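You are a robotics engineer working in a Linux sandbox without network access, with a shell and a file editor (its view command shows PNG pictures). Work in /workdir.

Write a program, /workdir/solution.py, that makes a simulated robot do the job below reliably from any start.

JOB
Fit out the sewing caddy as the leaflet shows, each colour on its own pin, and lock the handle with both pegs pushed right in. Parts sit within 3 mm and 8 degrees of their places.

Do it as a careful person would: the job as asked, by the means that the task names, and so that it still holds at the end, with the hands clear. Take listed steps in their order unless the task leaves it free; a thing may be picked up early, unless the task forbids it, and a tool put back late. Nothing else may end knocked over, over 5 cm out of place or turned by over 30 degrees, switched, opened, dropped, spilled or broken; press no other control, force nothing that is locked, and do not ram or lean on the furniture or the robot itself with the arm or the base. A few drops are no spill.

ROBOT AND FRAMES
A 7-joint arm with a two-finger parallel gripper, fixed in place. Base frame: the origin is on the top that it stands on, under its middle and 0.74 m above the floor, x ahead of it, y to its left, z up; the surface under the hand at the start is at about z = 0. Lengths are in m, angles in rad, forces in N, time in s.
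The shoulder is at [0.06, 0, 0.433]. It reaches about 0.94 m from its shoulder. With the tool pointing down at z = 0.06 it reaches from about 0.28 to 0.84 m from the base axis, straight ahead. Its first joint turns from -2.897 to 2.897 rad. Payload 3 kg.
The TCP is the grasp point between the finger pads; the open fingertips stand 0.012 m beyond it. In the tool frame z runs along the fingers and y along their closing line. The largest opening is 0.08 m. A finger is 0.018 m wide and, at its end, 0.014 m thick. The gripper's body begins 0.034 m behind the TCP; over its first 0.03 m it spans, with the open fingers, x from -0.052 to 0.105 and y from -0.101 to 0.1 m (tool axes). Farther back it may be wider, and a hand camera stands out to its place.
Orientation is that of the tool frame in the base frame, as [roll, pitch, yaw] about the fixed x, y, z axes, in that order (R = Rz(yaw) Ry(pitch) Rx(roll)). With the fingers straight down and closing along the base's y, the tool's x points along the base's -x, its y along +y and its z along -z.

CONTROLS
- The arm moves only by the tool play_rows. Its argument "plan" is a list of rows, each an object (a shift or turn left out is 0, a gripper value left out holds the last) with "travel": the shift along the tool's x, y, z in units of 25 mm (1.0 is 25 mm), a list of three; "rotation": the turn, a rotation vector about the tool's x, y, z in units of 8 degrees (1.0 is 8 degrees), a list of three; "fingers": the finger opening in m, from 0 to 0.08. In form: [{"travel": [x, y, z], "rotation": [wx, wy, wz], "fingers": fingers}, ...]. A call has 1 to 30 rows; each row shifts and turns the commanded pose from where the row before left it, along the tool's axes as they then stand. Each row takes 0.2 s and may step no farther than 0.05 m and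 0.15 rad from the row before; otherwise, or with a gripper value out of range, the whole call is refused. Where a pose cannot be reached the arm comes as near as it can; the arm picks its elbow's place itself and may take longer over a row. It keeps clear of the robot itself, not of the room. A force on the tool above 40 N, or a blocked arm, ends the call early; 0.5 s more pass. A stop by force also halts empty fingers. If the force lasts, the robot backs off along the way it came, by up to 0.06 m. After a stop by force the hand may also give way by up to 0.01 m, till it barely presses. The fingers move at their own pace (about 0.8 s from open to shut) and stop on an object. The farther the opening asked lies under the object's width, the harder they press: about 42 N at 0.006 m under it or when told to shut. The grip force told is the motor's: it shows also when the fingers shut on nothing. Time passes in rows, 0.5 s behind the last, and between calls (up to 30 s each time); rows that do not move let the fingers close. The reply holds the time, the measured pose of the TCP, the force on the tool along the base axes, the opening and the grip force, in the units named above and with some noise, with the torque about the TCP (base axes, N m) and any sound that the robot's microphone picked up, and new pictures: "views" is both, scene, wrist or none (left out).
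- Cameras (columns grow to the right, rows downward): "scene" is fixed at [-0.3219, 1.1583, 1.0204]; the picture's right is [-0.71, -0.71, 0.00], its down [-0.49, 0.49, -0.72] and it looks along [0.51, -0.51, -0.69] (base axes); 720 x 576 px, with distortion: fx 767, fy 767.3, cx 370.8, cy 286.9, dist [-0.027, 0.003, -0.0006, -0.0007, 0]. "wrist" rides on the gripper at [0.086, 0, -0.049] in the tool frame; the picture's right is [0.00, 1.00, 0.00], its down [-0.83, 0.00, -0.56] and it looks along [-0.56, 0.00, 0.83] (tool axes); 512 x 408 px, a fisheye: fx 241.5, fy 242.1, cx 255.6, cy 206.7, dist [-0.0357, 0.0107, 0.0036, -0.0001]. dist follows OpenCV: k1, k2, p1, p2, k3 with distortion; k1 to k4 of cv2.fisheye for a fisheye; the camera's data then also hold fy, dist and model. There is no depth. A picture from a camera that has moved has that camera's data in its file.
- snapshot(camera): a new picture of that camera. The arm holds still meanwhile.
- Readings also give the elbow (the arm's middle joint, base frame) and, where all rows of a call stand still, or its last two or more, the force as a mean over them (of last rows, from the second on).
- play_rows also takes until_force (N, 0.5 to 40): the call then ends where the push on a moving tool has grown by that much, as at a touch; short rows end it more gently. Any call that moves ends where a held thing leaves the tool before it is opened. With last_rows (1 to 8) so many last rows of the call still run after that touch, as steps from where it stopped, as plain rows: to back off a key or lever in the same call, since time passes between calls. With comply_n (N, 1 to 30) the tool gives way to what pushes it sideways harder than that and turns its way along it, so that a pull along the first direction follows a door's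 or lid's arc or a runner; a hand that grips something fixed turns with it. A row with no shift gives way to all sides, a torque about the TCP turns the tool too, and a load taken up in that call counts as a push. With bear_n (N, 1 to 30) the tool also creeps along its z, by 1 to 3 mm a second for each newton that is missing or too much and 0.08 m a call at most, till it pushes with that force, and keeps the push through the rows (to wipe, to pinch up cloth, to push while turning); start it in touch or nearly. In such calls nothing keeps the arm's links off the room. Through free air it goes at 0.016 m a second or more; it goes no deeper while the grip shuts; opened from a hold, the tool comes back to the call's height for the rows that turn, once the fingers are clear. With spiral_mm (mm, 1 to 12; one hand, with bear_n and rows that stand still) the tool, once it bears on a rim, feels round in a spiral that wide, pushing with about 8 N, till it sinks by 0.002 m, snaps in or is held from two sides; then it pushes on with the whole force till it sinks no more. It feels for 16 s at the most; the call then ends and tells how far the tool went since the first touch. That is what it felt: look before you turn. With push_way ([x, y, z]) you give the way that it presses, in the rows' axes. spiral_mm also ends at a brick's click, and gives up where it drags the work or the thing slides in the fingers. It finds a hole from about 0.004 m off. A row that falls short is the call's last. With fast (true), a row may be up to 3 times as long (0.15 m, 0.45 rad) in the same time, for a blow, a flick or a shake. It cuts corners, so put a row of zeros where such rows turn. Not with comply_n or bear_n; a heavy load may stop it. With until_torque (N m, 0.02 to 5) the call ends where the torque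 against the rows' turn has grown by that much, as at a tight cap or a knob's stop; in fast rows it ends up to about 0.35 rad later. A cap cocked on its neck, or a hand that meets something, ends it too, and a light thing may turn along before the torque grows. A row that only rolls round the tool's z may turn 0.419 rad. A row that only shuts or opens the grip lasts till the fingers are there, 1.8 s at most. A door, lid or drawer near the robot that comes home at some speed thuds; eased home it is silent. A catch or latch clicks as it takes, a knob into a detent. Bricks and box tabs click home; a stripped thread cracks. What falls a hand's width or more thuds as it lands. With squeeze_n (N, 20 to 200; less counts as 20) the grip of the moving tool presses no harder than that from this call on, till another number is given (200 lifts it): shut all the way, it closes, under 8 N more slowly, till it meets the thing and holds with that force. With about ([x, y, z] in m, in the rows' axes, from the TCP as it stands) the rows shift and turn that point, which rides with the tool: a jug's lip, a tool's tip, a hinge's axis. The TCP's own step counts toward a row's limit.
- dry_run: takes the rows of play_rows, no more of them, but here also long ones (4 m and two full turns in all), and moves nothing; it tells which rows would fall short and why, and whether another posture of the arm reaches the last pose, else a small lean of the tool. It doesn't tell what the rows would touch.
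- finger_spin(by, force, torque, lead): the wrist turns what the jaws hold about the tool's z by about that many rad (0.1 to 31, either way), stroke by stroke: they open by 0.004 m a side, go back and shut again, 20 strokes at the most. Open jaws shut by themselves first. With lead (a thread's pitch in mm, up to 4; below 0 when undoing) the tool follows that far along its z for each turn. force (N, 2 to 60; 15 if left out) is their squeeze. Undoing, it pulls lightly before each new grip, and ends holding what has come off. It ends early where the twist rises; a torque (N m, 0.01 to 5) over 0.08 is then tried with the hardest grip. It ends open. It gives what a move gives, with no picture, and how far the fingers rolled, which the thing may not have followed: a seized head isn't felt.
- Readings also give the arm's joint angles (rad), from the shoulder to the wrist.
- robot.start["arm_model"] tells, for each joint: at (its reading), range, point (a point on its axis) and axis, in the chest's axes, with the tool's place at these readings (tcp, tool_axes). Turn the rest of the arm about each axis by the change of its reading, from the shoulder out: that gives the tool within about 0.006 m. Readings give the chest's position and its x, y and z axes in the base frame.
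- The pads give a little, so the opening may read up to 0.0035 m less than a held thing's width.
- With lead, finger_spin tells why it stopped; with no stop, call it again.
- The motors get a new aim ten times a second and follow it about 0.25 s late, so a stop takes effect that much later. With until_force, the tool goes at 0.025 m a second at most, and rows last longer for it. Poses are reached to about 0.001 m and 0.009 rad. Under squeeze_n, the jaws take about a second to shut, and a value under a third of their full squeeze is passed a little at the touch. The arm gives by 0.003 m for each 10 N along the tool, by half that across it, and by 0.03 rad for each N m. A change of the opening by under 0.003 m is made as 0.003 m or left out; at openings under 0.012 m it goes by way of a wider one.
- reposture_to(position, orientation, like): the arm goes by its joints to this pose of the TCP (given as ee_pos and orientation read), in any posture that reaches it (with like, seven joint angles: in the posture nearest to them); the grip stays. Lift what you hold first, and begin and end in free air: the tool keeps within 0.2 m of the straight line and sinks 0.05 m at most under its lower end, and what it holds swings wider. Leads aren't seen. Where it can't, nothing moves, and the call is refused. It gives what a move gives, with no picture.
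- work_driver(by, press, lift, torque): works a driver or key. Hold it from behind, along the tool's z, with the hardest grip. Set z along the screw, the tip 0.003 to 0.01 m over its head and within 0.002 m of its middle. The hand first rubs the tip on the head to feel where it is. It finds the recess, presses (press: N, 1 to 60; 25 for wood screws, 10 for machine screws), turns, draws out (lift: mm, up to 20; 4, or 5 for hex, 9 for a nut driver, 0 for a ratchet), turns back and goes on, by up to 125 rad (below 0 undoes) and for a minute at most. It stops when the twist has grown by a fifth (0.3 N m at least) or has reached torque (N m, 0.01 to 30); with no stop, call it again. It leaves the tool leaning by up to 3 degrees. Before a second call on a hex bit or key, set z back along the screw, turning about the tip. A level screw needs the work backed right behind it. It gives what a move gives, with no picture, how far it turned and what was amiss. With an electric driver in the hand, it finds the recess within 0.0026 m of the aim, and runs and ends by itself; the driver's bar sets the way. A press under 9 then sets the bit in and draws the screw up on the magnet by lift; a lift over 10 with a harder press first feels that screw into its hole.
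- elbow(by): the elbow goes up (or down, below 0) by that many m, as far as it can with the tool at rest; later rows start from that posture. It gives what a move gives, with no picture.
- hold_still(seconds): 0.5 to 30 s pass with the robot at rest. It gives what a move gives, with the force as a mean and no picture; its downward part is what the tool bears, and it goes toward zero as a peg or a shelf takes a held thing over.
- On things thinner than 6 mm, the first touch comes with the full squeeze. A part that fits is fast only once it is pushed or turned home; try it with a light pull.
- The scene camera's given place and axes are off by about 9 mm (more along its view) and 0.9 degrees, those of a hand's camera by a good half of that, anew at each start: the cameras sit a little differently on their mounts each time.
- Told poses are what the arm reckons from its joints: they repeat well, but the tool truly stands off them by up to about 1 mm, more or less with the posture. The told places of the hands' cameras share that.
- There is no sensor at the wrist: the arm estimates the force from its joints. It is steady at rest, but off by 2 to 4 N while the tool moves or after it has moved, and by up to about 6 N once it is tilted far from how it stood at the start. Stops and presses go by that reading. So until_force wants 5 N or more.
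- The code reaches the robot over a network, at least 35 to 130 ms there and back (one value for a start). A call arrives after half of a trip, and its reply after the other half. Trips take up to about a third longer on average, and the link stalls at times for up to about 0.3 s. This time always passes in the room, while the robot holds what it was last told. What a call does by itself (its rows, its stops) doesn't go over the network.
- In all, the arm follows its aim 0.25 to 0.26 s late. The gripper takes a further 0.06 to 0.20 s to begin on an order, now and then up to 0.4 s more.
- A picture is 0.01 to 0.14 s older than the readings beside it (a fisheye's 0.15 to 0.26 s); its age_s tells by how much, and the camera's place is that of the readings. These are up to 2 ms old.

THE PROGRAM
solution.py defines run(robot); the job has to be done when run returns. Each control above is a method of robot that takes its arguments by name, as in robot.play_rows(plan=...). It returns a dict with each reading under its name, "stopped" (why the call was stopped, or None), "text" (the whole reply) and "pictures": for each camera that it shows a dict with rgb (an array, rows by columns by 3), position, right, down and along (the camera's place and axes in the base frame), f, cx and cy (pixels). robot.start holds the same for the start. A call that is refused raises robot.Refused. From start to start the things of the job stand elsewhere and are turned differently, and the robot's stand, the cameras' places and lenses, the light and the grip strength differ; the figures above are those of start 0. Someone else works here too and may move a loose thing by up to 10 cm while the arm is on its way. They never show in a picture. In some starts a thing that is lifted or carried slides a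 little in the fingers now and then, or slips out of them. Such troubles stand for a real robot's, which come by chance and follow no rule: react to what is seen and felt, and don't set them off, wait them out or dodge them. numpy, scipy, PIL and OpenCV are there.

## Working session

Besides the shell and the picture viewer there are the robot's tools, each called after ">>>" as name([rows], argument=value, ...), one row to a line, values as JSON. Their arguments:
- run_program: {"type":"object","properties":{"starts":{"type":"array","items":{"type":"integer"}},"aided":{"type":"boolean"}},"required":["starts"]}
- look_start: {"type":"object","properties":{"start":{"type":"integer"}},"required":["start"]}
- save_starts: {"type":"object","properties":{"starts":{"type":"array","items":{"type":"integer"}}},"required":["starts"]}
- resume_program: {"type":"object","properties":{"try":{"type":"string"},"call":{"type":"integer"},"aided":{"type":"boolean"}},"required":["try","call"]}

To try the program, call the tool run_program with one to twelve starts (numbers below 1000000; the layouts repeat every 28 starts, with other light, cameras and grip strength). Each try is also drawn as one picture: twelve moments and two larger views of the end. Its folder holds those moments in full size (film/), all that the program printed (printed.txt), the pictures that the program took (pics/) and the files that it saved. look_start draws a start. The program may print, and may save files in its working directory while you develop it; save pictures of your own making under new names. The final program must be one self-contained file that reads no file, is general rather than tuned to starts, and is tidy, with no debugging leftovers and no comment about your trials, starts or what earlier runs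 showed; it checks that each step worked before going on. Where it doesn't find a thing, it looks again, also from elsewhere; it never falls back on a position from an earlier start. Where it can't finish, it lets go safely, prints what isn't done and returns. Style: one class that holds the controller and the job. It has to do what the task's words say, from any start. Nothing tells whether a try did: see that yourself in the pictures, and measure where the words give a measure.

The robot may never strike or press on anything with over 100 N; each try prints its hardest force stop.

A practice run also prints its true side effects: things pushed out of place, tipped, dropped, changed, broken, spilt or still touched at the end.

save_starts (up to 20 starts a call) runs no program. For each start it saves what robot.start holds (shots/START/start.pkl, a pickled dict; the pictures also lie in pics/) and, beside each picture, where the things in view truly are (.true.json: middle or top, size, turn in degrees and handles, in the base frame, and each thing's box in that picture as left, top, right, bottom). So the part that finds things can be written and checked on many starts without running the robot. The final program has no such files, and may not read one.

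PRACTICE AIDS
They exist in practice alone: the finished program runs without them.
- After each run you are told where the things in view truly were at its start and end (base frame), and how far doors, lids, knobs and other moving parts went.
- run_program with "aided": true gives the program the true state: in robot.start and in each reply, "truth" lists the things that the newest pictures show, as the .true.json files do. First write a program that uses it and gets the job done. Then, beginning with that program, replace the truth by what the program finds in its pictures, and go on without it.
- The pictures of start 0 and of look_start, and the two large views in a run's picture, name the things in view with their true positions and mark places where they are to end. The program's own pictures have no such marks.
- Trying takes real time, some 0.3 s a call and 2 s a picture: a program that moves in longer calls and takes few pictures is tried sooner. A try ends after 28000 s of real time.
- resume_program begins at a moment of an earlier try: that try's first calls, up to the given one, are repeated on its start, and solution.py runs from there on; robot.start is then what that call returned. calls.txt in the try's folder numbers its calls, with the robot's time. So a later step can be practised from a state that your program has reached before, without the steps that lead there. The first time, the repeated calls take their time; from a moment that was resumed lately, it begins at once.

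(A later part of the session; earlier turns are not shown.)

```bash
cd /workdir/dev; ls; wc -l src/*.py; cat mk.sh; cat src/50_plan.py
```

```text
ba.py
built.py
caddy_fit.pkl
cal0.pkl
cal1.pkl
cal2.pkl
cam.py
cols.pkl
devtail.py
devtail_old.py
e1.py
e2.py
e3.py
e4.py
e5.py
ed.py
ex2.py
exbase.py
fake.py
fp.py
kin.py
lib.py
m_caddy.py
m_div.py
m_look.py
m_mat.py
m_plate.py
m_small.py
mat_fit.pkl
metro.py
mk.sh
mont.py
orth.py
ov.py
src
src_old1
t1.py
t10.py
t11.py
t12.py
t13.py
t14.py
t15.py
t16.py
t17.py
t2.py
t20.py
t21.py
t22.py
t23.py
t24.py
t25.py
t26.py
t27.py
t28.py
t29.py
t3.py
t30.py
t31.py
t32.py
t33.py
t34.py
t35.py
t36.py
t37.py
t4.py
t40.py
t41.py
t42.py
t43.py
t44.py
t45.py
t46.py
t47.py
t48.py
t49.py
t5.py
t50.py
t51.py
t52.py
t53.py
t54.py
t55.py
t56.py
t57.py
t58.py
t59.py
t6.py
t60.py
t61.py
t62.py
t63.py
t64.py
t65.py
t66.py
t67.py
t68.py
t69.py
t7.py
t70.py
t71.py
t72.py
t73.py
t74.py
t75.py
t76.py
t77.py
t78.py
t79.py
t8.py
t80.py
t81.py
t82.py
t83.py
t84.py
t85.py
t86.py
t87.py
t88.py
t89.py
t89b.py
t9.py
t90.py
t91.py
t92.py
t93.py
t94.py
t95.py
t96.py
t97.py
tones.pkl
worlds
worlds.py
x_all.py
x_cap.py
x_close.py
x_div.py
x_drop.py
x_man.py
x_res.py
x_sur.py
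x_survey.py
   27 src/00_head.py
  261 src/10_geometry.py
   48 src/12_colour.py
   55 src/15_consts.py
  173 src/20_models.py
  226 src/30_arm.py
  108 src/40_fit.py
  293 src/42_find.py
   95 src/45_look.py
  164 src/50_plan.py
  149 src/60_hand.py
  113 src/70_job.py
 1712 total
#!/bin/bash
cd /workdir/dev; if [ -n "$1" ]; then cat src/*.py devtail.py "$@" > ../solution.py; else cat src/*.py > ../solution.py; fi
python -m py_compile ../solution.py && wc -l ../solution.py
    # ------------------------------------------------------------ planning

    def best_way(self, part, places, paths, opening, extra=0):
        cost, joints = self.rate(np.stack(paths, 1), opening, part)
        best = np.argmin(cost + extra)
        return Way((cost + extra)[best], places[best], paths[0][best], joints[best], opening)

    @staticmethod
    def holds_for(part):
        return part.holds + part.rescues * int(part.pose[2, 2] < 0.95)

    def best_pick(self, part, hold):
        """The best way to take the part with this hold; where room is short, with less play and finer turns.

        A divider may be rocked a little in its rests, which lets the hand lean off what is near.
        """
        def way_to(turns, play, extra):
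            places = (part.pose @ turns[:, None] @ part.alike @ hold.rock).reshape(-1, 4, 4)
            goals = places @ hold.pose
            paths = [*(goals @ shift(z=-HOVER * share) for share in (1, 0.5, 0.2)), shift(z=0.04) @ goals, goals]
            if hold.play:
                extra = np.where(places[:, 2, 2] > part.pose[2, 2], extra, np.inf)
            return self.best_way(part, places, paths, hold.width + hold.play + play, extra)

        if "divider" in part.name and part.pose[2, 2] >= 0.95:
            return way_to(ROCKS, 2 * PLAY, np.arange(6) > 1)
        way = way_to(FINE_SPINS[:1], PLAY, 0)
        return way if np.isfinite(way.cost) else way_to(FINE_SPINS[:3 if part.mark else 1], PLAY / 2, 3)

    def best_place(self, part, hold, errand):
        """The best of an errand's places to bring the part to, coming along its z or from above."""
        goals = errand.places @ hold.pose
        backs = [errand.places @ shift(z=errand.entry * share) @ hold.pose for share in (1, 0.5)]
        first = errand.places @ shift(z=errand.entry + 12 * MM) @ hold.pose if errand.entry else shift(z=0.02) @ goals
        paths = [first, *backs, shift(z=0.04) @ first, goals @ shift(z=-0.03), goals]
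        return self.best_way(part, errand.places, paths, hold.width + 5 * MM, errand.extra)

    def plan(self, part, errands):
        """The hold and the errand that together cost least, or None."""
        holds, picks, best = self.holds_for(part), {}, Plan(np.inf, None, None, None)
        tilts = [hold.cost + tilt_cost(part.pose @ part.alike @ hold.rock @ hold.pose).min() for hold in holds]
        floors = [(tilt + errand.cost + tilt_cost(errand.places @ hold.pose).min(), k, errand)
                  for k, (tilt, hold) in enumerate(zip(tilts, holds)) for errand in errands]
        for floor, k, errand in sorted(floors, key=lambda row: row[0]):
            if floor + 0.3 >= best.cost:
                break
            hold = holds[k]
            if k not in picks:
                picks[k] = self.best_pick(part, hold)
            cost = hold.cost + picks[k].cost + errand.cost
            if cost < best.cost:
                cost += self.best_place(part, hold, errand).cost
                best = min(best, Plan(cost, hold, picks[k], errand), key=lambda plan: plan.cost)
        return best if best.hold else None

    def seating(self, part):
        """The errand of bringing the part to its seat. A peg stops short, for the hand to clear the handle."""
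        short = 10 * MM * (part.shape is PEG)
        return Errand(0, self.caddy.pose @ part.seat @ shift(z=short) @ part.alike[:len(SPINS)], part.entry - short)

    def free_spots(self, part, turns, hand=None):
        """Poses on the mat, first those where the part is most clear of things and of a hand at this pose."""
        spots = (self.mat.pose @ SPOTS[:, None] @ turns).reshape(-1, 4, 4)
        points = apply(spots, part.points[::len(part.points) // 60])
        points = np.hstack([points, points * (1, 1, 0) + 40 * MM * UP])
        reach = norm((spots[:, :3, 3] - self.pivots[0])[:, :2], axis=1)
        way = norm(spots[:, :3, 3] - (self.tool if part.held else part.pose)[:3, 3], axis=1)
        cost = np.where(self.on_mat(points).all(1), (reach - 0.5) ** 2 / 2 + way / 16, np.inf)
        for other in self.obstacles() + [thing("hand", PALM, hand)] * (hand is not None):
            if other is not part and other is not self.mat and other is not self.table:
                ample = 0.04 if other is self.rests or other is self.leaflet and not part.mark else 0.14
                room = distance(other.shape, other.pose, points, ample).min(1)
                cost += np.where(room > 6 * MM, (1 - room / ample) ** 2 * ample, np.inf)
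        return spots[[k for k in np.argsort(cost)[::3] if np.isfinite(cost[k])]]

    def regrasp_costs(self, part, places):
        """How hard it is, from each of these places on the mat, to take the part with a hold that suits its seat."""
        seats, costs = self.seating(part).places, []
        tilts = np.array([tilt_cost(places[0] @ part.alike @ hold.pose) + tilt_cost(seats @ hold.pose).min()
                          for hold in part.holds])
        for k, variant in np.argwhere(tilts < tilts.min() + 0.01):
            if part.holds[k].cost < 3:
                goals = places @ part.alike[variant] @ part.holds[k].pose
                paths = np.stack([goals @ shift(z=-HOVER), goals], 1)
                costs.append(self.rate(paths, part.holds[k].width + PLAY, part)[0])
        return np.min(costs, 0)

    def shifting(self, part, hand=None):
        """Errands of putting the part down in a free spot: upright or on its side, or nearly so."""
        tipping = np.arctan2(part.points[:, 0].max(), part.shape.middle[2])
        stands = [(0, 0), (1.5, 0.3 * tipping), (3.5, 0.55 * tipping), (5, 90 * DEG), (7, 106 * DEG)]
        stands = [(0, 90 * DEG)] if part.shape is PEG else stands if part.mark else stands[:1]
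        spots = self.free_spots(part, SPINS[:1] if part.mark else SPINS[:12:2], hand)[:12]
        turns, errands = SPINS[::6] if part.mark else HALF_TURNS, []
        for k in range(0, len(spots), 3):
            frames, extra = (spots[k:k + 3, None] @ SPINS[::2 if part.mark else len(SPINS)]).reshape(-1, 4, 4), 0
            for cost, tilt in stands:
                places = frames @ shift(z=-apply(turn("y", tilt), part.points)[:, 2].min()) @ turn("y", tilt)
                if tilt == 90 * DEG:
                    extra = self.regrasp_costs(part, places).repeat(len(turns))
                places = (places[:, None] @ turns).reshape(-1, 4, 4)
                errands.append(Errand(7 + cost + k / 2 + 8 * part.shifts, places, 0, extra))
        return errands + self.relaying(part)

    def relaying(self, part):
        """The errand, for a fallen long part, of laying it where it can be raised: a divider on the caddy's rim."""
        if part.mark or (self.tool @ part.pose if part.held else part.pose)[2, 2] >= 0.95:
            return []
        if part.shape is HANDLE:
            places = self.free_spots(part, SPINS[::2] @ at(0, 62.5, 7.8, "x", 90))[:60]
        else:
            places = self.caddy.pose @ [at(x, y, 53, "z", yaw) @ turn("x", 90 * DEG) for x, y, yaw in LEDGES]
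            places = places[self.least_distance(apply(places, part.points), 0.01, part) > -1 * MM]
        if not len(places):
            return []
        costs, seats = [], self.seating(part).places
        for hold, variant in product(part.rescues, part.alike):
            goals = places @ variant @ hold.rock @ hold.pose
            if tilt_cost(goals[0]) + (tilt := tilt_cost(seats @ hold.pose).min()) < 5.5:
                paths = np.stack([goals @ shift(z=-HOVER), goals], 1)
                costs.append(hold.cost + tilt + self.rate(paths, hold.width + hold.play + PLAY, part)[0])
        extra = np.min(costs, 0).repeat(2)
        return [Errand(7 + 8 * part.shifts, (places[:, None] @ HALF_TURNS).reshape(-1, 4, 4), 0, extra)]

    def effort(self, part):
        """The least cost of taking the part, with any hold, plus the least of seating it, with any other."""
        pick = place = np.inf
        for hold in self.holds_for(part):
            if hold.cost < pick:
                pick = min(pick, hold.cost + self.best_pick(part, hold).cost)
            if hold.cost < place:
                place = min(place, hold.cost + self.best_place(part, hold, self.seating(part)).cost)
        return pick + place

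    def best_plan(self, part):
        """Straight to the seat if that is easy; else a stop on the mat, for a better hold, is weighed too."""
        plan = self.plan(part, [self.seating(part)])
        if part.shifts < 4 and (plan.cost > 7 if plan else np.isfinite(self.effort(part))):
            plan = self.plan(part, [self.seating(part), *self.shifting(part)])
        return plan

    def shoving(self, step):
        """The best way for the parted fingertips to come up to the caddy's wall, to push it by this step."""
        wall = shift(*-unit(step) * CADDY_OUTSIDE + 35 * MM * UP) @ turn("z", np.arctan2(step[1], step[0]))
        leans = np.array([shift(-14 * MM) @ turn("y", lean) for lean in LEANS])
        goals = (self.caddy.pose @ wall @ leans[:, None] @ HALF_TURNS @ FLIP @ shift(z=-12 * MM)).reshape(-1, 4, 4)
        return self.best_way(None, goals, [goals @ shift(z=-HOVER * share) for share in (1, 0.5, 0)], 0.04)

    def shove_cost(self, part, step):
        """How hard it is to push the caddy by this step, and after that to fit the part and the pegs."""
        cost, where = self.shoving(step).cost, self.caddy.pose
        self.caddy.pose = where @ shift(*step)
        self.follow_caddy()
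        footprint = apply(self.caddy.pose, skin(CADDY, 8 * MM)) * (1, 1, 0) + 14 * MM * UP
        loose = [other for other in self.parts if other.fitted is None and other.pose is not None]
        if any(distance(other.shape, other.pose, footprint).min() < 0 for other in (self.rests, self.leaflet, *loose)):
            cost = np.inf
        for other in loose:
            if np.isfinite(cost) and (other is part or other.shape is PEG):
                cost += min(self.effort(other), np.inf if other is part else 50)
        self.caddy.pose = where
        self.follow_caddy()
        return cost
```

```bash
cd /workdir/dev; cat src/60_hand.py
```

```text
    # ------------------------------------------------------------ handling

    def take(self, part, plan):
        """Picks the part up, after a last look at it."""
        hold, width = plan.hold.pose, plan.hold.width
        variant = inverse(part.pose) @ plan.pick.where
        self.grip(plan.pick.opening)
        self.travel(plan.pick.first, plan.pick.joints)
        if self.track(part, [self.look()], np.eye(3)[:2], RESTING) < SEEN:
            self.lose(part, "is not where it had been")
        goal = part.pose @ variant @ hold
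        self.move(goal @ shift(z=-HOVER / 2), rest=1)
        self.feel(goal, 2 * MM, 8)
        if gap(self.tool, goal)[0] > 3 * MM:
            self.lose(part, "cannot be got at")
        self.grip(0)
        if not -4.5 * MM < self.opening - width < 4.5 * MM:
            self.lose(part, "did not come between the fingers")
        part.pose = twist(untwist(inverse(self.tool) @ goal) * (1, 0, 1, 0, 1, 0)) @ inverse(hold)
        part.held = True
        self.move(shift(z=36 * MM) @ self.aim, pace=3 * MM, rest=0)

    def let_go(self, part):
        part.pose, part.held = self.tool @ part.pose, False

    def release(self, part):
        self.let_go(part)
        self.grip(self.opening + 6 * MM)
        self.move(self.aim @ shift(z=-40 * MM), pace=4 * MM)

    def track_held(self, part, views):
        """Refits the held part, which is likeliest to have slid downward; gives its agreement."""
        down = self.tool[2, :3] * (1, 0, 1)
        ways = np.eye(3)[::2] if part.mark else down[None]
        return self.track(part, views, ways, IN_HAND + np.r_[np.abs(down) * MM, 0, 0, 0])

    def carry(self, part, errands):
        """Carries the held part to just before the best of the errands' places, and gives that place."""
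        hold = Hold(0, inverse(part.pose), self.opening)
        ways = [(self.best_place(part, hold, errand), errand.cost) for errand in errands]
        way = min(ways, key=lambda pair: pair[0].cost + pair[1])[0]
        require(np.isfinite(way.cost), f"the hand cannot bring the {part.name} to its place")
        self.travel(way.first, way.joints)
        return way.where

    def insert(self, part):
        """Carries the part to its seat and puts it in, feeling round if it meets a rim.

        A long part goes in with a swirl: with one end on a rim it would tip in the fingers unfelt.
        """
        errand = self.seating(part)
        seat, entry = inverse(self.caddy.pose) @ self.carry(part, [errand]), errand.entry

        def goal(back, aside=(0, 0)):
            return self.caddy.pose @ seat @ shift(*aside, back) @ inverse(part.pose)

        def short():
            return (inverse(self.caddy.pose @ seat) @ self.tool @ part.pose)[2, 3]

        for aside in [None, *PROBES[part.tries:]]:
            views = [self.look()]
            self.check_caddy(views)
            require(self.track_held(part, views) > SEEN, f"the {part.name} sits badly in the fingers")
            if aside is None:
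                self.move(goal(entry + 4 * MM), pace=2 * MM)
                continue
            self.move(goal(entry + 3 * MM, aside), pace=2 * MM)
            swirl = zip(np.linspace(entry + 1 * MM, entry - 9 * MM, len(SWIRL)), aside + 1.2 * MM * unit(SWIRL))
            if part.mark or self.lead([goal(*row) for row in swirl] + [goal(entry - 9 * MM, aside)], until_force=18):
                self.feel(goal(-1 * MM, aside), 1.5 * MM, 14 if part.shape is PEG else 8)
            if short() < max(entry - 6 * MM, entry / 2) + 2 * MM * (part.shape is PEG):
                for force in (12, 18, 24):
                    if short() > 1.5 * MM:
                        self.lead([goal(short() - 2.5 * MM, beside) for beside in [*SWIRL, (0, 0), (0, 0)]])
                        self.feel(goal(-force * GIVE), 1.5 * MM, force)
                part.tries, part.presses = part.tries + 1, 0
                return self.release(part)
            self.move(goal(entry + 4 * MM, aside), pace=2 * MM)
        raise RuntimeError(f"the {part.name} does not go in")

    def set_down(self, part, *errands):
        place = self.carry(part, errands)
        self.track_held(part, [self.look()])
        goal = place @ inverse(part.pose)
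        self.move(shift(z=8 * MM) @ goal, pace=3 * MM)
        self.feel(shift(z=-1.5 * MM) @ goal, 1 * MM, 6)
        self.release(part)
        part.pose, part.last, part.sure, part.shifts = place, place, False, part.shifts + 1

    def press(self, part):
        """Pushes a part that has started in its seat home, with the shut fingertips.

        The push from above reaches well past the seat, as a caddy that overhangs the mat rocks away.
        """
        back, opening = self.off_seat(part)[1], 8 * MM * (part.shape is BOBBIN)
        errand = Errand(0, self.caddy.pose @ part.seat @ part.alike[:len(SPINS)], max(back, 1 * MM))
        top = shift(20 * MM * (part.shape is CROSS_DIVIDER), 0, part.points[:, 2].max())
        holds = [top @ turn("y", lean) @ FLIP @ shift(-8 * MM * np.sign(lean), 0, -11 * MM) for lean in LEANS]
        way, hold = min(((self.best_place(part, Hold(0, hold, opening - 5 * MM), errand), hold) for hold in holds),
                        key=lambda pair: pair[0].cost)
        require(np.isfinite(way.cost), f"the fingers cannot get behind the {part.name}")
        self.grip(opening)
        self.travel(way.first, way.joints)
        self.move(way.where @ shift(z=back + 4 * MM) @ hold, pace=3 * MM)
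        self.feel(way.where @ shift(z=-(6 if part.shape is PEG else 16) * MM) @ hold, 1 * MM, 18 + 6 * bool(part.presses))
        part.presses += 1
        self.move(way.first, pace=3 * MM)
        self.grip(0.06)
        self.move(self.aim @ shift(z=-30 * MM))

    def shove(self, step):
        """Pushes the caddy over the mat by this step, and finds it again."""
        way = self.shoving(step)
        self.grip(way.opening)
        self.travel(way.first, way.joints)
        self.move(way.where, pace=4 * MM)
        self.caddy.shoved, step = True, self.caddy.pose[:3, :3] @ step
        self.feel(shift(*step + 5 * MM * unit(step)) @ way.where, 2 * MM, 28)
        self.move(shift(*-8 * MM * unit(step)) @ self.aim, pace=3 * MM)
        self.move(self.aim @ shift(z=-HOVER), pace=5 * MM)
        self.grip(0.08)
        self.caddy.pose = shift(*step) @ self.caddy.pose
        self.follow_caddy()
        require(self.find_caddy(self.look_round(self.caddy.pose[:3, 3], 0.32)), "the caddy is not to be seen")

    def off_seat(self, part):
        """How far the part is beside its seat, how far its higher end is back from it, and how far it is askew."""
        where = inverse(self.caddy.pose @ part.seat) @ part.pose
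        offsets = apply(where, part.ends) - part.shape.middle
        askew = max(slant((where @ part.alike)[:, :3, 2]).min(), 0 if part.mark else np.arccos(min(abs(where[0, 0]), 1)))
        return np.array([norm(offsets.mean(0)[:2]), offsets[:, 2].max(), askew])

    def is_home(self, part, leeway=1):
        limits = np.array([2.5 * MM, 1.2 * MM if part.shape is PEG else 2 * MM, 6 * DEG])
        return (self.off_seat(part) < leeway * limits).all()

    def check_seat(self, part):
        """Measures how the part that was just let go sits; a long one or a peg is looked at from its side too."""
        views = [self.look()]
        if not part.mark or part.shape is PEG:
            target = self.caddy.pose @ part.seat @ shift(*part.shape.middle)
            target[:3, :3] = self.caddy.pose[:3, :3] if part.mark else target[:3, :3]
            away = 0.16 if part.mark else 0.22
            views += self.look_at(target, away, -90, 40) or self.look_at(target, away, 90, 40)
        self.check_caddy(views)
        if self.fit_seated(part, views) < SEEN:
            self.lose(part, "is not in its seat")
        part.last = part.pose
```

```bash
cd /workdir/dev; cat src/70_job.py; cat t97.py; cat lib.py
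```

```text
    # ------------------------------------------------------------ the job

    def make_way(self, part):
        """Moves off the one loose part that keeps the hand from this one or from its seat, or else the caddy."""
        ends = np.array([where[:3, 3] + height * UP for where in (part.pose, self.caddy.pose @ part.seat)
                         for height in (0.03, 0.1)])
        loose = [other for other in self.parts if other is not part and other.fitted is None and other.pose is not None]
        for other in sorted(loose, key=lambda other: distance(other.shape, other.pose, ends, 0.5).min())[:4]:
            where, other.pose = other.pose, None
            plan = self.best_plan(part)
            other.pose = where
            if plan := plan and self.plan(other, self.shifting(other, plan.pick.where @ plan.hold.pose)):
                self.take(other, plan)
                self.set_down(other, plan.errand)
                return self.search(other)
        part.sure = False
        costs = [np.inf if self.caddy.shoved else self.shove_cost(part, step) for step in SHOVES]
        require(np.isfinite(min(costs)), f"there is no way to grasp the {part.name}")
        self.shove(SHOVES[np.argmin(costs)])

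    def advance(self, part):
        """Does the next thing that the part needs."""
        started = (self.off_seat(part) < (3 * MM, part.entry - (2 if part.mark else 5) * MM, 10 * DEG)).all()
        if started and (part.presses < 2 or part.shape is PEG):
            self.press(part)
        elif plan := self.best_plan(part):
            self.take(part, plan)
            if not plan.errand.entry:
                return self.set_down(part, plan.errand)
            self.insert(part)
        else:
            return self.make_way(part)
        self.check_seat(part)

    def recover(self):
        """Gets the hand free after a mishap, putting down what it holds."""
        for part in self.in_hand():
            self.set_down(part, *self.shifting(part))
        if self.tool[2, 3] < 0.15:
            self.grip(self.opening + PLAY)
            self.feel(self.aim @ shift(z=-40 * MM), 4 * MM, 15)

    def persist(self, step, *arguments):
        """Repeats a step till it tells that it is done, starting afresh after each mishap."""
        self.whim, troubled = 0, False
        for _ in range(ATTEMPTS):
            try:
                if troubled:
                    self.recover()
                troubled = False
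                if step(*arguments):
                    return
            except RuntimeError as mishap:
                print(f"Trying again: {mishap}.")
                self.whim, troubled = self.whim + 0.7, True
        raise RuntimeError("no attempt is left")

    def install(self, part):
        """Takes a part one step nearer to its seat; tells whether it is home."""
        if not part.sure:
            self.search(part)
            part.sure = True
        if not self.is_home(part):
            self.advance(part)
        if part.sure and self.is_home(part):
            part.fitted = inverse(self.caddy.pose) @ part.pose
        return part.fitted is not None

    def inspect(self):
        """Looks the caddy over from all sides, and marks the parts that no longer sit right."""
        self.grip(0.08)
        views = self.look_round(apply(self.caddy.pose, (0, 0, 0.04)), 0.26)
        require(len(views) > 1, "the hand cannot get round the caddy")
        self.check_caddy(views)
        for part in [part for part in self.parts if part.fitted is not None]:
            if self.fit_seated(part, views) < SEEN / 2 or not self.is_home(part, leeway=2):
                part.last, part.fitted, part.sure = part.pose, None, False
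        return True

    def fit_out(self, parts):
        """Installs these parts in their order, and sees to it that they have stayed in place."""
        for looked_over in (False, True):
            if looked_over:
                self.persist(self.inspect)
            for part in parts:
                if part.fitted is None:
                    self.persist(self.install, part)

    def retire(self):
        """Lets go of what is still held, where it is safe, and lifts the hand clear."""
        try:
            self.recover()
        except RuntimeError:
            for part in self.in_hand():
                self.feel(shift(z=-self.tool[2, 3]) @ self.aim, 4 * MM, 6)
                self.release(part)
        self.feel(shift(z=max(0.2 - self.tool[2, 3], 0.02)) @ self.aim, 5 * MM, 15)

    def run(self):
        try:
            self.persist(self.survey)
            self.fit_out(self.parts[:-3])
            self.fit_out(self.parts)
        except RuntimeError as mishap:
            print(f"Giving up: {mishap}.")
        with suppress(RuntimeError):
            self.retire()
        left = [part.name for part in self.parts if part.fitted is None]
        print(f"Not fitted: {', '.join(left)}." if left else "The caddy is fitted out and its handle locked.")


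def run(robot):
    CaddyFitter(robot).run()
from lib import *
cases=eval(sys.argv[2])
for run,k in cases[int(sys.argv[1])::2]:
    L,S=replay(run);F,V,(p,)=restore(L,S[k]);t=time.time()
    for q in F.parts:
        if (q.pose is None or q is p) and not q.mark:
            try:q.pose=pickle.load(open('/tmp/found_%s_%s.pkl'%(run,q.name[:4]),'rb'))
            except Exception:pass
    if p.shape is HANDLE:
        for q in F.parts[:-3]:q.fitted=q.seat
        F.follow_caddy()
    for step in range(3):
        P=F.best_plan(p)
        if not P:print(run,k,p.name,'no plan; effort',F.effort(p),'%.0fs'%(time.time()-t));break
        w=F.best_place(p,P.hold,P.errand)
        print(run,k,p.name,'cost %.1f'%P.cost,'hold',fmt(P.hold.pose).round(),'play %.0f'%(P.hold.play*1e3),'pick %.1f tilt %.0f'%(P.pick.cost,tilt_of(P.pick.first)),'-> seat' if P.errand.entry else fmt(inverse(F.mat.pose)@w.where).round(),'tilt %.0f'%tilt_of(w.first),'%.0fs'%(time.time()-t),flush=True)
        if P.errand.entry:break
        p.pose=w.where;p.shifts+=1
import sys,glob,pickle,time,os,json;sys.path.insert(0,'/workdir/dev')
_src=''.join(open(f).read() for f in sorted(glob.glob('/workdir/dev/src/*.py')))
open('/workdir/dev/built.py','w').write(_src)
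exec(compile(_src,'/workdir/dev/built.py','exec'))
exec(compile(open('/workdir/dev/devtail.py').read(),'/workdir/dev/devtail.py','exec'))
np.set_printoptions(precision=2,suppress=True,linewidth=200)
def offline(start):
    return CaddyFitter(SimpleNamespace(start=start))
def draw(F,v,items,zoom=2,size=None,at=None):
    im=cv2.resize((255*(v.lens['rgb']/255.)**0.7).astype(np.uint8)[:,:,::-1],None,fx=zoom,fy=zoom,interpolation=cv2.INTER_CUBIC);U=[np.zeros((0,2))]
    for it in items:
        if it.pose is None:continue
        P,T=F.edges(it,v,8/zoom);uv=project(v.lens,F.camera(v),P);U.append(uv)
        for u in uv:cv2.circle(im,tuple(np.round(((u+0.5)*zoom-0.5)*4).astype(int)),4,(0,255,0),-1,cv2.LINE_AA,2)
    if size:
        c=(project(v.lens,F.camera(v),at) if at is not None else np.vstack(U).mean(0) if len(np.vstack(U)) else np.zeros(2))*zoom
        return cv2.getRectSubPix(im,size if isinstance(size,tuple) else (size,size),(float(c[0]),float(c[1])))
    return im
def label(im,t): return cv2.putText(im.copy(),str(t),(4,16),0,0.5,(0,255,255),1,cv2.LINE_AA)
def show(ims,nc=1):
    h=max(i.shape[0] for i in ims);w=max(i.shape[1] for i in ims)
    ims=[cv2.copyMakeBorder(i,0,h-i.shape[0],0,w-i.shape[1],0) for i in ims]
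    while len(ims)%nc: ims.append(ims[0]*0)
    cv2.imwrite('/workdir/pics/a.png',np.vstack([np.hstack(ims[i:i+nc]) for i in range(0,len(ims),nc)]))
SURVEYS={int(f.split('start')[1].split('/')[0]):f for f in sorted(glob.glob('/workdir/runs/00[89]_start*/log.pkl')) if 'start8' not in f}
def load(s):
    L=pickle.load(open(SURVEYS[s],'rb'));F=offline(L[0]);V=[]
    for r in L[1:]:
        F.note(r);V.append(F.view_of(r['pictures']['wrist']));V[-1].opening=r['width']
    return F,V,L
def shot(s):
    st=pickle.load(open(f'/workdir/shots/{s}/start.pkl','rb'));F=offline(st)
    T=json.load(open(glob.glob(f'/workdir/shots/{s}/pics/*scene*.true.json')[0]));T=T['things'] if isinstance(T,dict) else T
    return F,T,st
def why(F,G,opening,part=None):
    out=[]
    for nm,pts in (('palm',F.palm_points),('tips',skin(fingers(opening),4.5*MM))):
        P=apply(G,pts)
        for o in F.obstacles():
            if o is part and nm=='tips':continue
            d=distance(o.shape,o.pose,P,.02)
            if d.min()<(.008 if nm=='palm' else .002):out.append('%s/%s %.0f@%s'%(nm,o.name,d.min()*1e3,(pts[d.argmin()]*1e3).round().astype(int)))
    j,m=F.postures(G[None]);return 'm%.2f q4 %.2f '%(m[0],j[0,3])+'; '.join(out)
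def folder(run):
    a,_,b=run.partition('_');return glob.glob(f'/workdir/runs/{a}_start{b}' if b else f'/workdir/runs/{a}_*')[0]
def replay(run):
    return pickle.load(open(folder(run)+'/log.pkl','rb'))
def reply(L,n):
    r=dict(L[n][2]);r['pictures']={k:{**p,'rgb':cv2.imdecode(p['rgb'],1)} for k,p in r['pictures'].items()};return r
def view_at(F,L,n,on_hand=True):
    k=max(k for k in range(n+1) if 'ee_pos' in L[k][2]);held=[(p,p.held) for p in F.parts]
    for p,_ in held:p.held=False
    F.note(L[k][2])
    for p,h in held:p.held=h
    return F.view_of(reply(L,n)['pictures']['wrist' if on_hand else 'scene'],on_hand)
def restore(L,st):
    F=offline(reply(L,0));F.mount=st['mount'];F.tints=dict(st['tints']);V=[]
    for n,on_hand,nudge in st['views']:
        V.append(view_at(F,L,n,on_hand));V[-1].nudge=nudge.copy()
    F.note(L[max(k for k in range(st['call']+1) if 'ee_pos' in L[k][2])][2])
    for t,d in zip(F.things,st['things']):vars(t).update(d)
    LOG[:]=L[:st['call']+1]
    return F,V,[F.things[k] for k in st['items']]
```

```bash
cd /workdir/dev; cat src/00_head.py src/15_consts.py src/20_models.py
```

```text
"""Fits out the sewing caddy.

Every thing is modelled as boxes and turned pieces. The models are found in the pictures by
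colour and outline, fitted to the edges there, and used to pick grasps that clear the rest.
"""
from collections import namedtuple
from contextlib import suppress
from itertools import product
from types import SimpleNamespace

import cv2
import numpy as np
from numpy.linalg import norm
from scipy.spatial.transform import Rotation

MM = 0.001
DEG = np.pi / 180
UP = np.array([0.0, 0.0, 1.0])

Shape = namedtuple("Shape", "boxes cones lathes drums colours middle radius")
Hold = namedtuple("Hold", "cost pose width rock play", defaults=[np.eye(4), 0])
Exit = namedtuple("Exit", "level aside pose joints")
Way = namedtuple("Way", "cost where first joints opening")
Errand = namedtuple("Errand", "cost places entry extra", defaults=[0, 0])
Plan = namedtuple("Plan", "cost hold pick errand")


# ---------------------------------------------------------------- settings

def slack(across, up, tilt, spin):
    """How far a fit may move a thing (mm and degrees), along and about the axes that it is told in."""
    return np.array([across * MM, across * MM, up * MM, tilt * DEG, tilt * DEG, spin * DEG])


SIDES = (1, -1)
SPINS = np.array([turn("z", angle) for angle in np.arange(0, 360, 15) * DEG])
FINE_SPINS = np.array([turn("z", angle * DEG) for angle in (0, 5, -5)])
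HALF_TURNS = SPINS[::12]
FLIP = turn("x", np.pi)

ROW = np.repeat([25 * MM, 8 * DEG], 3)
GIVE = 0.3 * MM
STRETCHED_ELBOW = 0.47
WRIST_RADIUS, ELBOW_RADIUS = 0.062, 0.085
HUB = np.array([0.4, 0, 0])
HIGH_POSTURE = np.array([np.nan, -0.4, 0, 2.6, 0, 0.95, np.nan])
DETOURS = list(product(np.arange(0.09, 0.37, 0.03), np.array([(0, 0), (0.05, 0), (0, 0.05), (0, 0.12), (0.15, 0)])))
ROOM = 22 * MM

GAMMA = 1.6
GAZE = shift(0.086, 0, -0.048) @ turn("y", -20 * DEG)
DISC = 1.15 * np.array([(x, y, 0) for x, y in product(np.linspace(-1, 1, 21), repeat=2) if np.hypot(x, y) < 1.01])
SQUARE = np.array(list(product(range(-3, 4), range(-3, 4), [0]))) * MM
CUBE = np.array(list(product(range(-3, 4), range(-3, 4), (-1.5, 0, 1.5)))) * MM
CELL = 6 * MM
GROUND = np.arange(-0.4, 1.2, CELL), np.arange(-1.1, 1.1, CELL)
ATTITUDES = [UP, -UP, *SPINS[:, :3, 0], *(SPINS[::3] @ turn("y", 35 * DEG))[:, :3, 2]]
SEEN, SURE = 0.22, 0.42
FIXED = slack(1e-3, 1e-3, 1e-3, 1e-3)
LOOSE = slack(3, 1.5, 10, 10)
RESTING = slack(1, 0.3, 0.3, 1)
STEADY = slack(1.5, 0.3, 0.15, 0.5)
IN_HAND = np.array([0.1 * MM, 0.4 * MM, 0.1 * MM, 0.3 * DEG, 1.5 * DEG, 0.3 * DEG])

# What is looked at on the mat (mm), from how far (mm), from which side and how far off the vertical (degrees).
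TOUR = [((-280, -130), 270, 0, 25), ((-260, -150), 250, -90, 20), ((-30, -140), 240, 180, 20),
        ((0, -140), 250, -90, 20), ((0, -140), 240, 70, 12), ((30, -140), 240, 0, 20), ((200, -270), 250, 135, 10),
        ((290, -100), 260, 180, 25), ((290, -90), 260, -90, 20), ((340, -110), 230, 60, 15)]
OUTSKIRTS = np.array([(480, -60, 20), (60, -380, 20), (-260, -380, 20), (0, -140, 20), (400, 150, 20)]) * MM
TOUR_OPENINGS = [0.08, 0.08, 0.05, 0.03, 0.015, 0.065, 0.08, 0.08, 0.08, 0.08]

ATTEMPTS = 9
PLAY = 7 * MM
HOVER = 65 * MM
LEANS = np.union1d(np.arange(-140, 141, 10), [-135, -45, 45, 135]) * DEG
ROCKS = np.array([shift(z=4 * MM) @ turn("x", angle * DEG) @ shift(z=-4 * MM) for angle in (0, 6.5, -6.5)])
SPOTS = np.array([shift(x * MM, y * MM, 9 * MM) for x in range(-320, 321, 20) for y in range(-225, 40, 20)])
SHOVES = 45 * MM * SPINS[::6, :3, 0]
SWIRL = np.array([(np.cos(0.8 * k), np.sin(0.8 * k)) for k in range(24)]) * np.linspace(0.3, 1.8, 24)[:, None] * MM
PROBES = np.array([(0, 0), (0, 0), (1.3, 0), (-1.3, 0), (0, 1.2), (0, -1.2), (2.6, 0), (-2.6, 0)]) * MM


# ---------------------------------------------------------------- the things (sizes in mm)

PINS = dict(red=-102, orange=-64, yellow=-19, green=19, blue=64, purple=102)
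FLOOR = 20

CADDY = solid(
    box(-126, 126, -81, 81, 10, FLOOR, "felt"),
    *[box(-135, 135, 81 * s, 90 * s, 10, 50, "walnut") for s in SIDES],
    *[box(126 * s, 135 * s, -81, 81, 10, 50, "walnut") for s in SIDES],
    *[box(120.5 * s, 126 * s, 3.4 * t, 8 * t, FLOOR, 47.5, "walnut") for s in SIDES for t in SIDES],
    *[box(x + 3.4 * t, x + 8 * t, 75.5 * s, 81 * s, FLOOR, 47.5, "walnut")
      for x in (-42, 42) for s in SIDES for t in SIDES],
    *[box(146 * s, 151 * s, -13.5, 13.5, 11, 49.5, "brass") for s in SIDES],
    *[box(135 * s, 146 * s, 8.4 * t, 13.5 * t, 11, 49.5, "brass") for s in SIDES for t in SIDES],
    *[lathe([(2.5, FLOOR), (2.5, 51.5, "brass"), (1.8, 54.5, "brass"), (0, 54.5, "brass")], x, 43)
      for x in PINS.values()],
    lathe([(28, FLOOR), (28, 28.5, "wood"), (24, 28.5, "wood"), (24, FLOOR, "wood")], -82, -42),
    lathe([(16.2, FLOOR), (16.2, 40, "wood"), (11.3, 40, "wood"), (11.3, FLOOR, "wood")], -18, -42),
    lathe([(12, FLOOR), (12, 46, "wood"), (6.4, 46, "wood")], 21, -42),
    lathe([(6.4, 46), (4.7, 58, "wood"), (0, 58, "wood")], 21, -42),
    lathe([(13, FLOOR), (13, 50, "wood"), (2, 50, "wood")], 83, -42),
    lathe([(2, 50), (2, 66, "brass"), (0, 66, "brass")], 83, -42))
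CADDY_OUTSIDE, CADDY_INSIDE = np.array([135, 90, 50]) * MM, np.array([126, 81]) * MM
LONG_DIVIDER = solid(
    box(-38.6, 38.6, -3, 3, 0, 36, "wood"),
    *[box(45.4 * s, 125.5 * s, -3, 3, 0, 36, "wood") for s in SIDES],
    *[box(38.6 * s, 45.4 * s, -3, 3, 0, 18, "wood") for s in SIDES])
CROSS_DIVIDER = solid(
    box(-80.5, 80.5, -3, 3, 18, 36, "wood"), *[box(3.4 * s, 80.5 * s, -3, 3, 0, 18, "wood") for s in SIDES])
HANDLE = solid(
    box(-145.2, 145.2, -7.5, 7.5, 111, 125, "walnut"),
    *[box(135.5 * s, 145.5 * s, -7.8, 7.8, 0, 111, "walnut") for s in SIDES])
REELS = {colour: solid(lathe([
    (3.3, 8), (3.3, 0, "hollow"), (14.5, 0, "wood"), (14.5, 3.5, "wood"), (13.6, 3.5, "wood"), (13.6, 48.5, colour),
    (14.5, 48.5, "wood"), (14.5, 52, "wood"), (3.3, 52, "wood"), (3.3, 44, "hollow")])) for colour in PINS}
PINCUSHION = solid(lathe([
    (0, 0), (23, 0, "wood"), (23, 37, "wood"), (22, 37, "wood"),
    *[(22 * np.cos(a), 37 + 20 * np.sin(a), "velvet") for a in np.arange(15, 91, 15) * DEG]]))
THIMBLE = solid(lathe([
    (0, 15), (7.2, 15, "steel"), (7.2, 0, "steel"), (10.1, 0, "shine"), (9.4, 17, "shine"), (8.2, 20.9, "shine"),
    (0.1, 21.2, "shine"), (0, 23, "shine")]))
NEEDLE_CASE = solid(lathe([
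    (0, 0), (10, 0, "black"), (10, 51.5, "black"), (11, 51.5, "brass"), (11, 67, "brass"), (7, 74, "brass"),
    (0, 74, "brass")]))
BOBBIN = solid(lathe([(2.7, 0), (10.5, 0, "pink"), (10.5, 12, "pink"), (2.7, 12, "pink"), (2.7, 0, "hollow")]))
PEG = solid(lathe([(0, 0), (1.9, 0, "wood"), (3.9, 3, "wood"), (3.9, 24, "wood")]),
            lathe([(3.9, 24), (9, 24, "cream"), (9, 40, "cream"), (0, 40, "cream")]))

# Where a divider can lie on the caddy's rim, its top edge standing out: x, y and the turn of its pose.
LEDGES = [(x, -67.5 * s, 90 - 90 * s) for x in (0, 48, -48) for s in SIDES] + [(112.5 * s, 0, 90 * s) for s in SIDES]

MAT_TOP = 9
MAT = solid(box(-360, 360, -259.5, 259.5, 5, MAT_TOP - 0.3, "wood"), box(-352, 352, -251.5, 251.5, 8, MAT_TOP, "mat"))
TABLE = solid(box(-1200, 1200, -1200, 1200, -50, 0, "table"),
              box(-1200, 1200, 275, 400, 0, 900, "paper"), box(740, 900, -1200, 275, 0, 900, "paper"))
RESTS = solid(
    *[box(224 * s, 242 * s, -218, -192, MAT_TOP, 17, "wood") for s in SIDES],
    *[box(224 * s, 242 * s, 7 * t - 205, 13.3 * t - 205, 17, 20, "wood") for s in SIDES for t in SIDES],
    *[box(206 * s, 217 * s, -213, -197, MAT_TOP, 22, "wood") for s in SIDES],
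    *[box(x - 7, x + 7, 7, 24, MAT_TOP, 17, "wood") for x in (-93, 93)],
    *[box(x - 8.5, x + 8.5, y - 7, y + 7, MAT_TOP, 17, "wood") for x in (-215, -275) for y in (-100, 12)],
    *[box(-352, -324, y - 12, y + 12, MAT_TOP, 27, "wood") for y in (-230, 51)],
    *[box(340 + 11.5 * s, 340 + 17 * s, -6.5, 27.5, MAT_TOP, 25, "wood") for s in SIDES],
    *[box(323, 357, 10.5 + 11.5 * s, 10.5 + 17 * s, MAT_TOP, 25, "wood") for s in SIDES])
WORKPLACE = solid(box(-480, 725, -520, 250, -50, 200, "wood"))
LEAFLET = solid(box(-210, 210, 0, 3, 0, 297, "paper"))
LEAFLET_ON_MAT = shift(0, 62.6 * MM, 15 * MM) @ turn("x", -30.8 * DEG)
PEDESTAL = solid(box(-300, 147, -130, 217, 67, 102, "black"), lathe([(100, 102), (100, 520, "paper")], 50, 0))

PAD_LINES = np.array([[(8.8, 1.5, 9.4), (8.8, 7, 9.4)], [(8.8, 9.4, 8), (8.8, 9.4, -5)],
                      [(-6.9, 6, -6.6), (-6.9, 1.5, -6.6)]])
PAD_NORMALS = np.repeat([(0, 0, 1), (0, 1, 0), (-1, 0, 0), (0, 0, 1), (0, -1, 0), (-1, 0, 0)], 8, 0) * MM
BODY = solid(box(-22, 22, -103, 103, -108, -32, "paper"))
PALM = solid(
    box(-20, 20, -94, 94, -45, -34, "paper"), box(-20, 20, -101, 101, -108, -45, "paper"),
    box(-52, -20, -17, 17, -80, -43, "black"),
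    box(76, 108, -13, 13, -80, -48, "black"), box(20, 90, -10, 10, -96, -72, "black"),
    lathe([(44, -158), (44, -108, "paper")]), lathe([(36, -150), (36, -112, "paper"), (0, -112, "paper")], -37, -37))


def fingers(opening):
    y = opening / 2 / MM
    return solid(*[box(-x, x, (y + inner) * s, (y + outer) * s, z0, z1, "black") for s in SIDES
                   for x, inner, outer, z0, z1 in ((9, 0, 14, -6, 12), (10, 7, 20, -16, -6), (10.5, 12, 26, -34, -16))])


def pad_edges(opening):
    """Points and directions of the pads' tips, outer edges and far top edges, as the hand's camera sees them."""
    ends = PAD_LINES * MM + (0, opening / 2, 0)
    ends = np.vstack([ends, ends * (1, -1, 1)])
    ways = ends[:, 1:] - ends[:, :1]
    return (ends[:, :1] + spread(8, 1) * ways).reshape(-1, 3), unit(ways[:, 0]).repeat(8, 0)


def thing(name, shape, where=None, mark=None, **more):
    return SimpleNamespace(name=name, shape=shape, pose=where, mark=mark, held=False, **more)


def at(x, y, z, axis="z", angle=0):
    return shift(x * MM, y * MM, z * MM) @ turn(axis, angle * DEG)


def rescue_holds(shape):
    """Holds for a long part that has fallen over.

    The handle is taken by an arm. A divider is pinched across its width, or, where a finger can get
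    under its top edge, rocked up by the closing jaws till it lies flat between them.
    """
    def grasp(point, lean, back):
        return point @ turn("y", lean * DEG) @ FLIP @ shift(z=-back * MM)

    if shape is HANDLE:
        return [Hold(3 + back / 5, grasp(at(140.5 * s, 0, z, "z", 90), lean * t, back), 10 * MM)
                for s, t, z, back, lean in product(SIDES, SIDES, (80, 45), (3, 8, 11), range(40, 151, 10))]
    holds = []
    for x, s, back in product((20, -20, 60, -60), SIDES, (0, 4)):
        for rock, lean in product((20, 32, 42), (0, 20, -20)):
            lift = 33 * np.tan(rock * DEG)
            holds.append(Hold(2 + back / 2, grasp(at(x, 0, 35), lean, back), 6 * MM,
                              at(0, 0, 35, "x", rock * s) @ at(0, -lift * s, -35), 2 * lift * MM))
        holds += [Hold(2 + abs(skew) / 10 + back / 4, grasp(at(x, 0, 18, "x", 90 * s + skew), 0, depth), 36 * MM)
                  for skew in range(-24, 25, 12) for depth in [6 + back - 0.3 * abs(skew)]]
    return holds


def kit():
    """The parts in the leaflet's order.

    A mark is the colour that a small part is known by, and how high on the part that is; a long
    part has a rest on the mat instead. A seat is the part's pose in the caddy, the entry how far
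    back along its z it is clear of that. A hold, the best first, is a point (x, z) of the part,
    how far the TCP stays behind that point, and the hand's roll about the part's x.
    """
    def part(name, shape, seat, entry, width, holds, mark=None, rest=None, flips=False):
        alike, middle = SPINS if mark else HALF_TURNS, shape.middle
        holds = [Hold(0.4 * rank, at(x, 0, z, "x", roll) @ turn("y", lean) @ FLIP @ shift(z=-back * MM),
                      (width + 5 * bool(roll)) * MM)
                 for rank, (x, z, back, roll) in enumerate(holds) for lean in LEANS]
        if mark:
            holds += [Hold(3, shift(*middle) @ turn("x", 90 * DEG * s) @ shift(z=-back * MM), 2 * middle[2])
                      for s in SIDES for back in (5, 8.5)]
        if shape is PEG:
            holds += [Hold(5, hold.pose @ turn("z", 12 * DEG * s), hold.width) for hold in holds[-4:] for s in SIDES]
            holds += [Hold(3, shift(z=11 * MM) @ turn("y", lean) @ FLIP @ shift(z=-7 * MM), 7.8 * MM) for lean in LEANS]
        points = skin(shape, 6 * MM)
        return thing(
            name, shape, mark=mark, rest=rest, seat=seat, entry=entry * MM, holds=holds, points=points,
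            rescues=[] if mark else rescue_holds(shape),
            ends=middle + np.outer(SIDES, (0 if mark else points[:, 0].max(), 0, 0)),
            alike=np.vstack([alike, shift(*2 * middle) @ FLIP @ alike]) if flips else alike,
            last=None, sure=False, fitted=None, shifts=0, tries=0, presses=0)

    return [
        part("long divider", LONG_DIVIDER, at(0, 0, FLOOR), 30, 6,
             [(x, 35, back, 0) for back in (0, 3) for x in (0, 22, -22, 62, -62, 95, -95)], rest=at(0, 15.5, MAT_TOP)),
        *[part("cross divider", CROSS_DIVIDER, at(42 * s, 0, FLOOR, "z", 90), 30, 6,
               [(x * t, 33, 0, 0) for x in (18, 60) for t in SIDES], rest=at(30 * s - 245, -44.5, MAT_TOP, "z", 90))
          for s in SIDES],
        *[part(f"{colour} reel", REELS[colour], at(x, 43, FLOOR), 34.5, 29,
               [(0, 42, 0, 0), (0, 44, 4, 0), (0, 44, 8, 0)], (colour, 26), flips=True) for colour, x in PINS.items()],
        part("pincushion", PINCUSHION, at(-82, -42, FLOOR), 8.5, 46, [(0, 32, 4, 0), (0, 34, 8, 0)], ("velvet", 45)),
        part("thimble", THIMBLE, at(21, -42, 46), 12, 20, [(0, 11, 4, 0), (0, 12, 7, 0), (0, 11, 9, 0)], ("shine", 12)),
        part("needle case", NEEDLE_CASE, at(-18, -42, FLOOR), 20, 22,
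             [(0, 60, 0, 0), (0, 60, 6, 0), (0, 60, 9, 0), (0, 30, 8, 0)], ("brass", 62)),
        part("bobbin", BOBBIN, at(83, -42, 50), 16, 21, [(0, 6, 8, 0), (0, 8, 8.5, 0)], ("pink", 6), flips=True),
        part("handle", HANDLE, at(0, 0, 16), 33.5, 16,
             [(70, 118, 0, 0), (0, 118, 0, 0), *[(0, 118, 0, 40 * s) for s in SIDES]],
             rest=at(-338, -89.5, MAT_TOP, "z", 90)),
        *[part("peg", PEG, at(127 * s, 0, 36, "y", 90 * s), 24, 18,
               [(0, z, back, 0) for z, back in ((38, 5), (38, 7.5), (41, 5), (41, 7.5), (40, 9.5))], ("cream", 32),
               rest=at(200 * s, -203.5, 28, "y", 90 * s)) for s in SIDES]]
```

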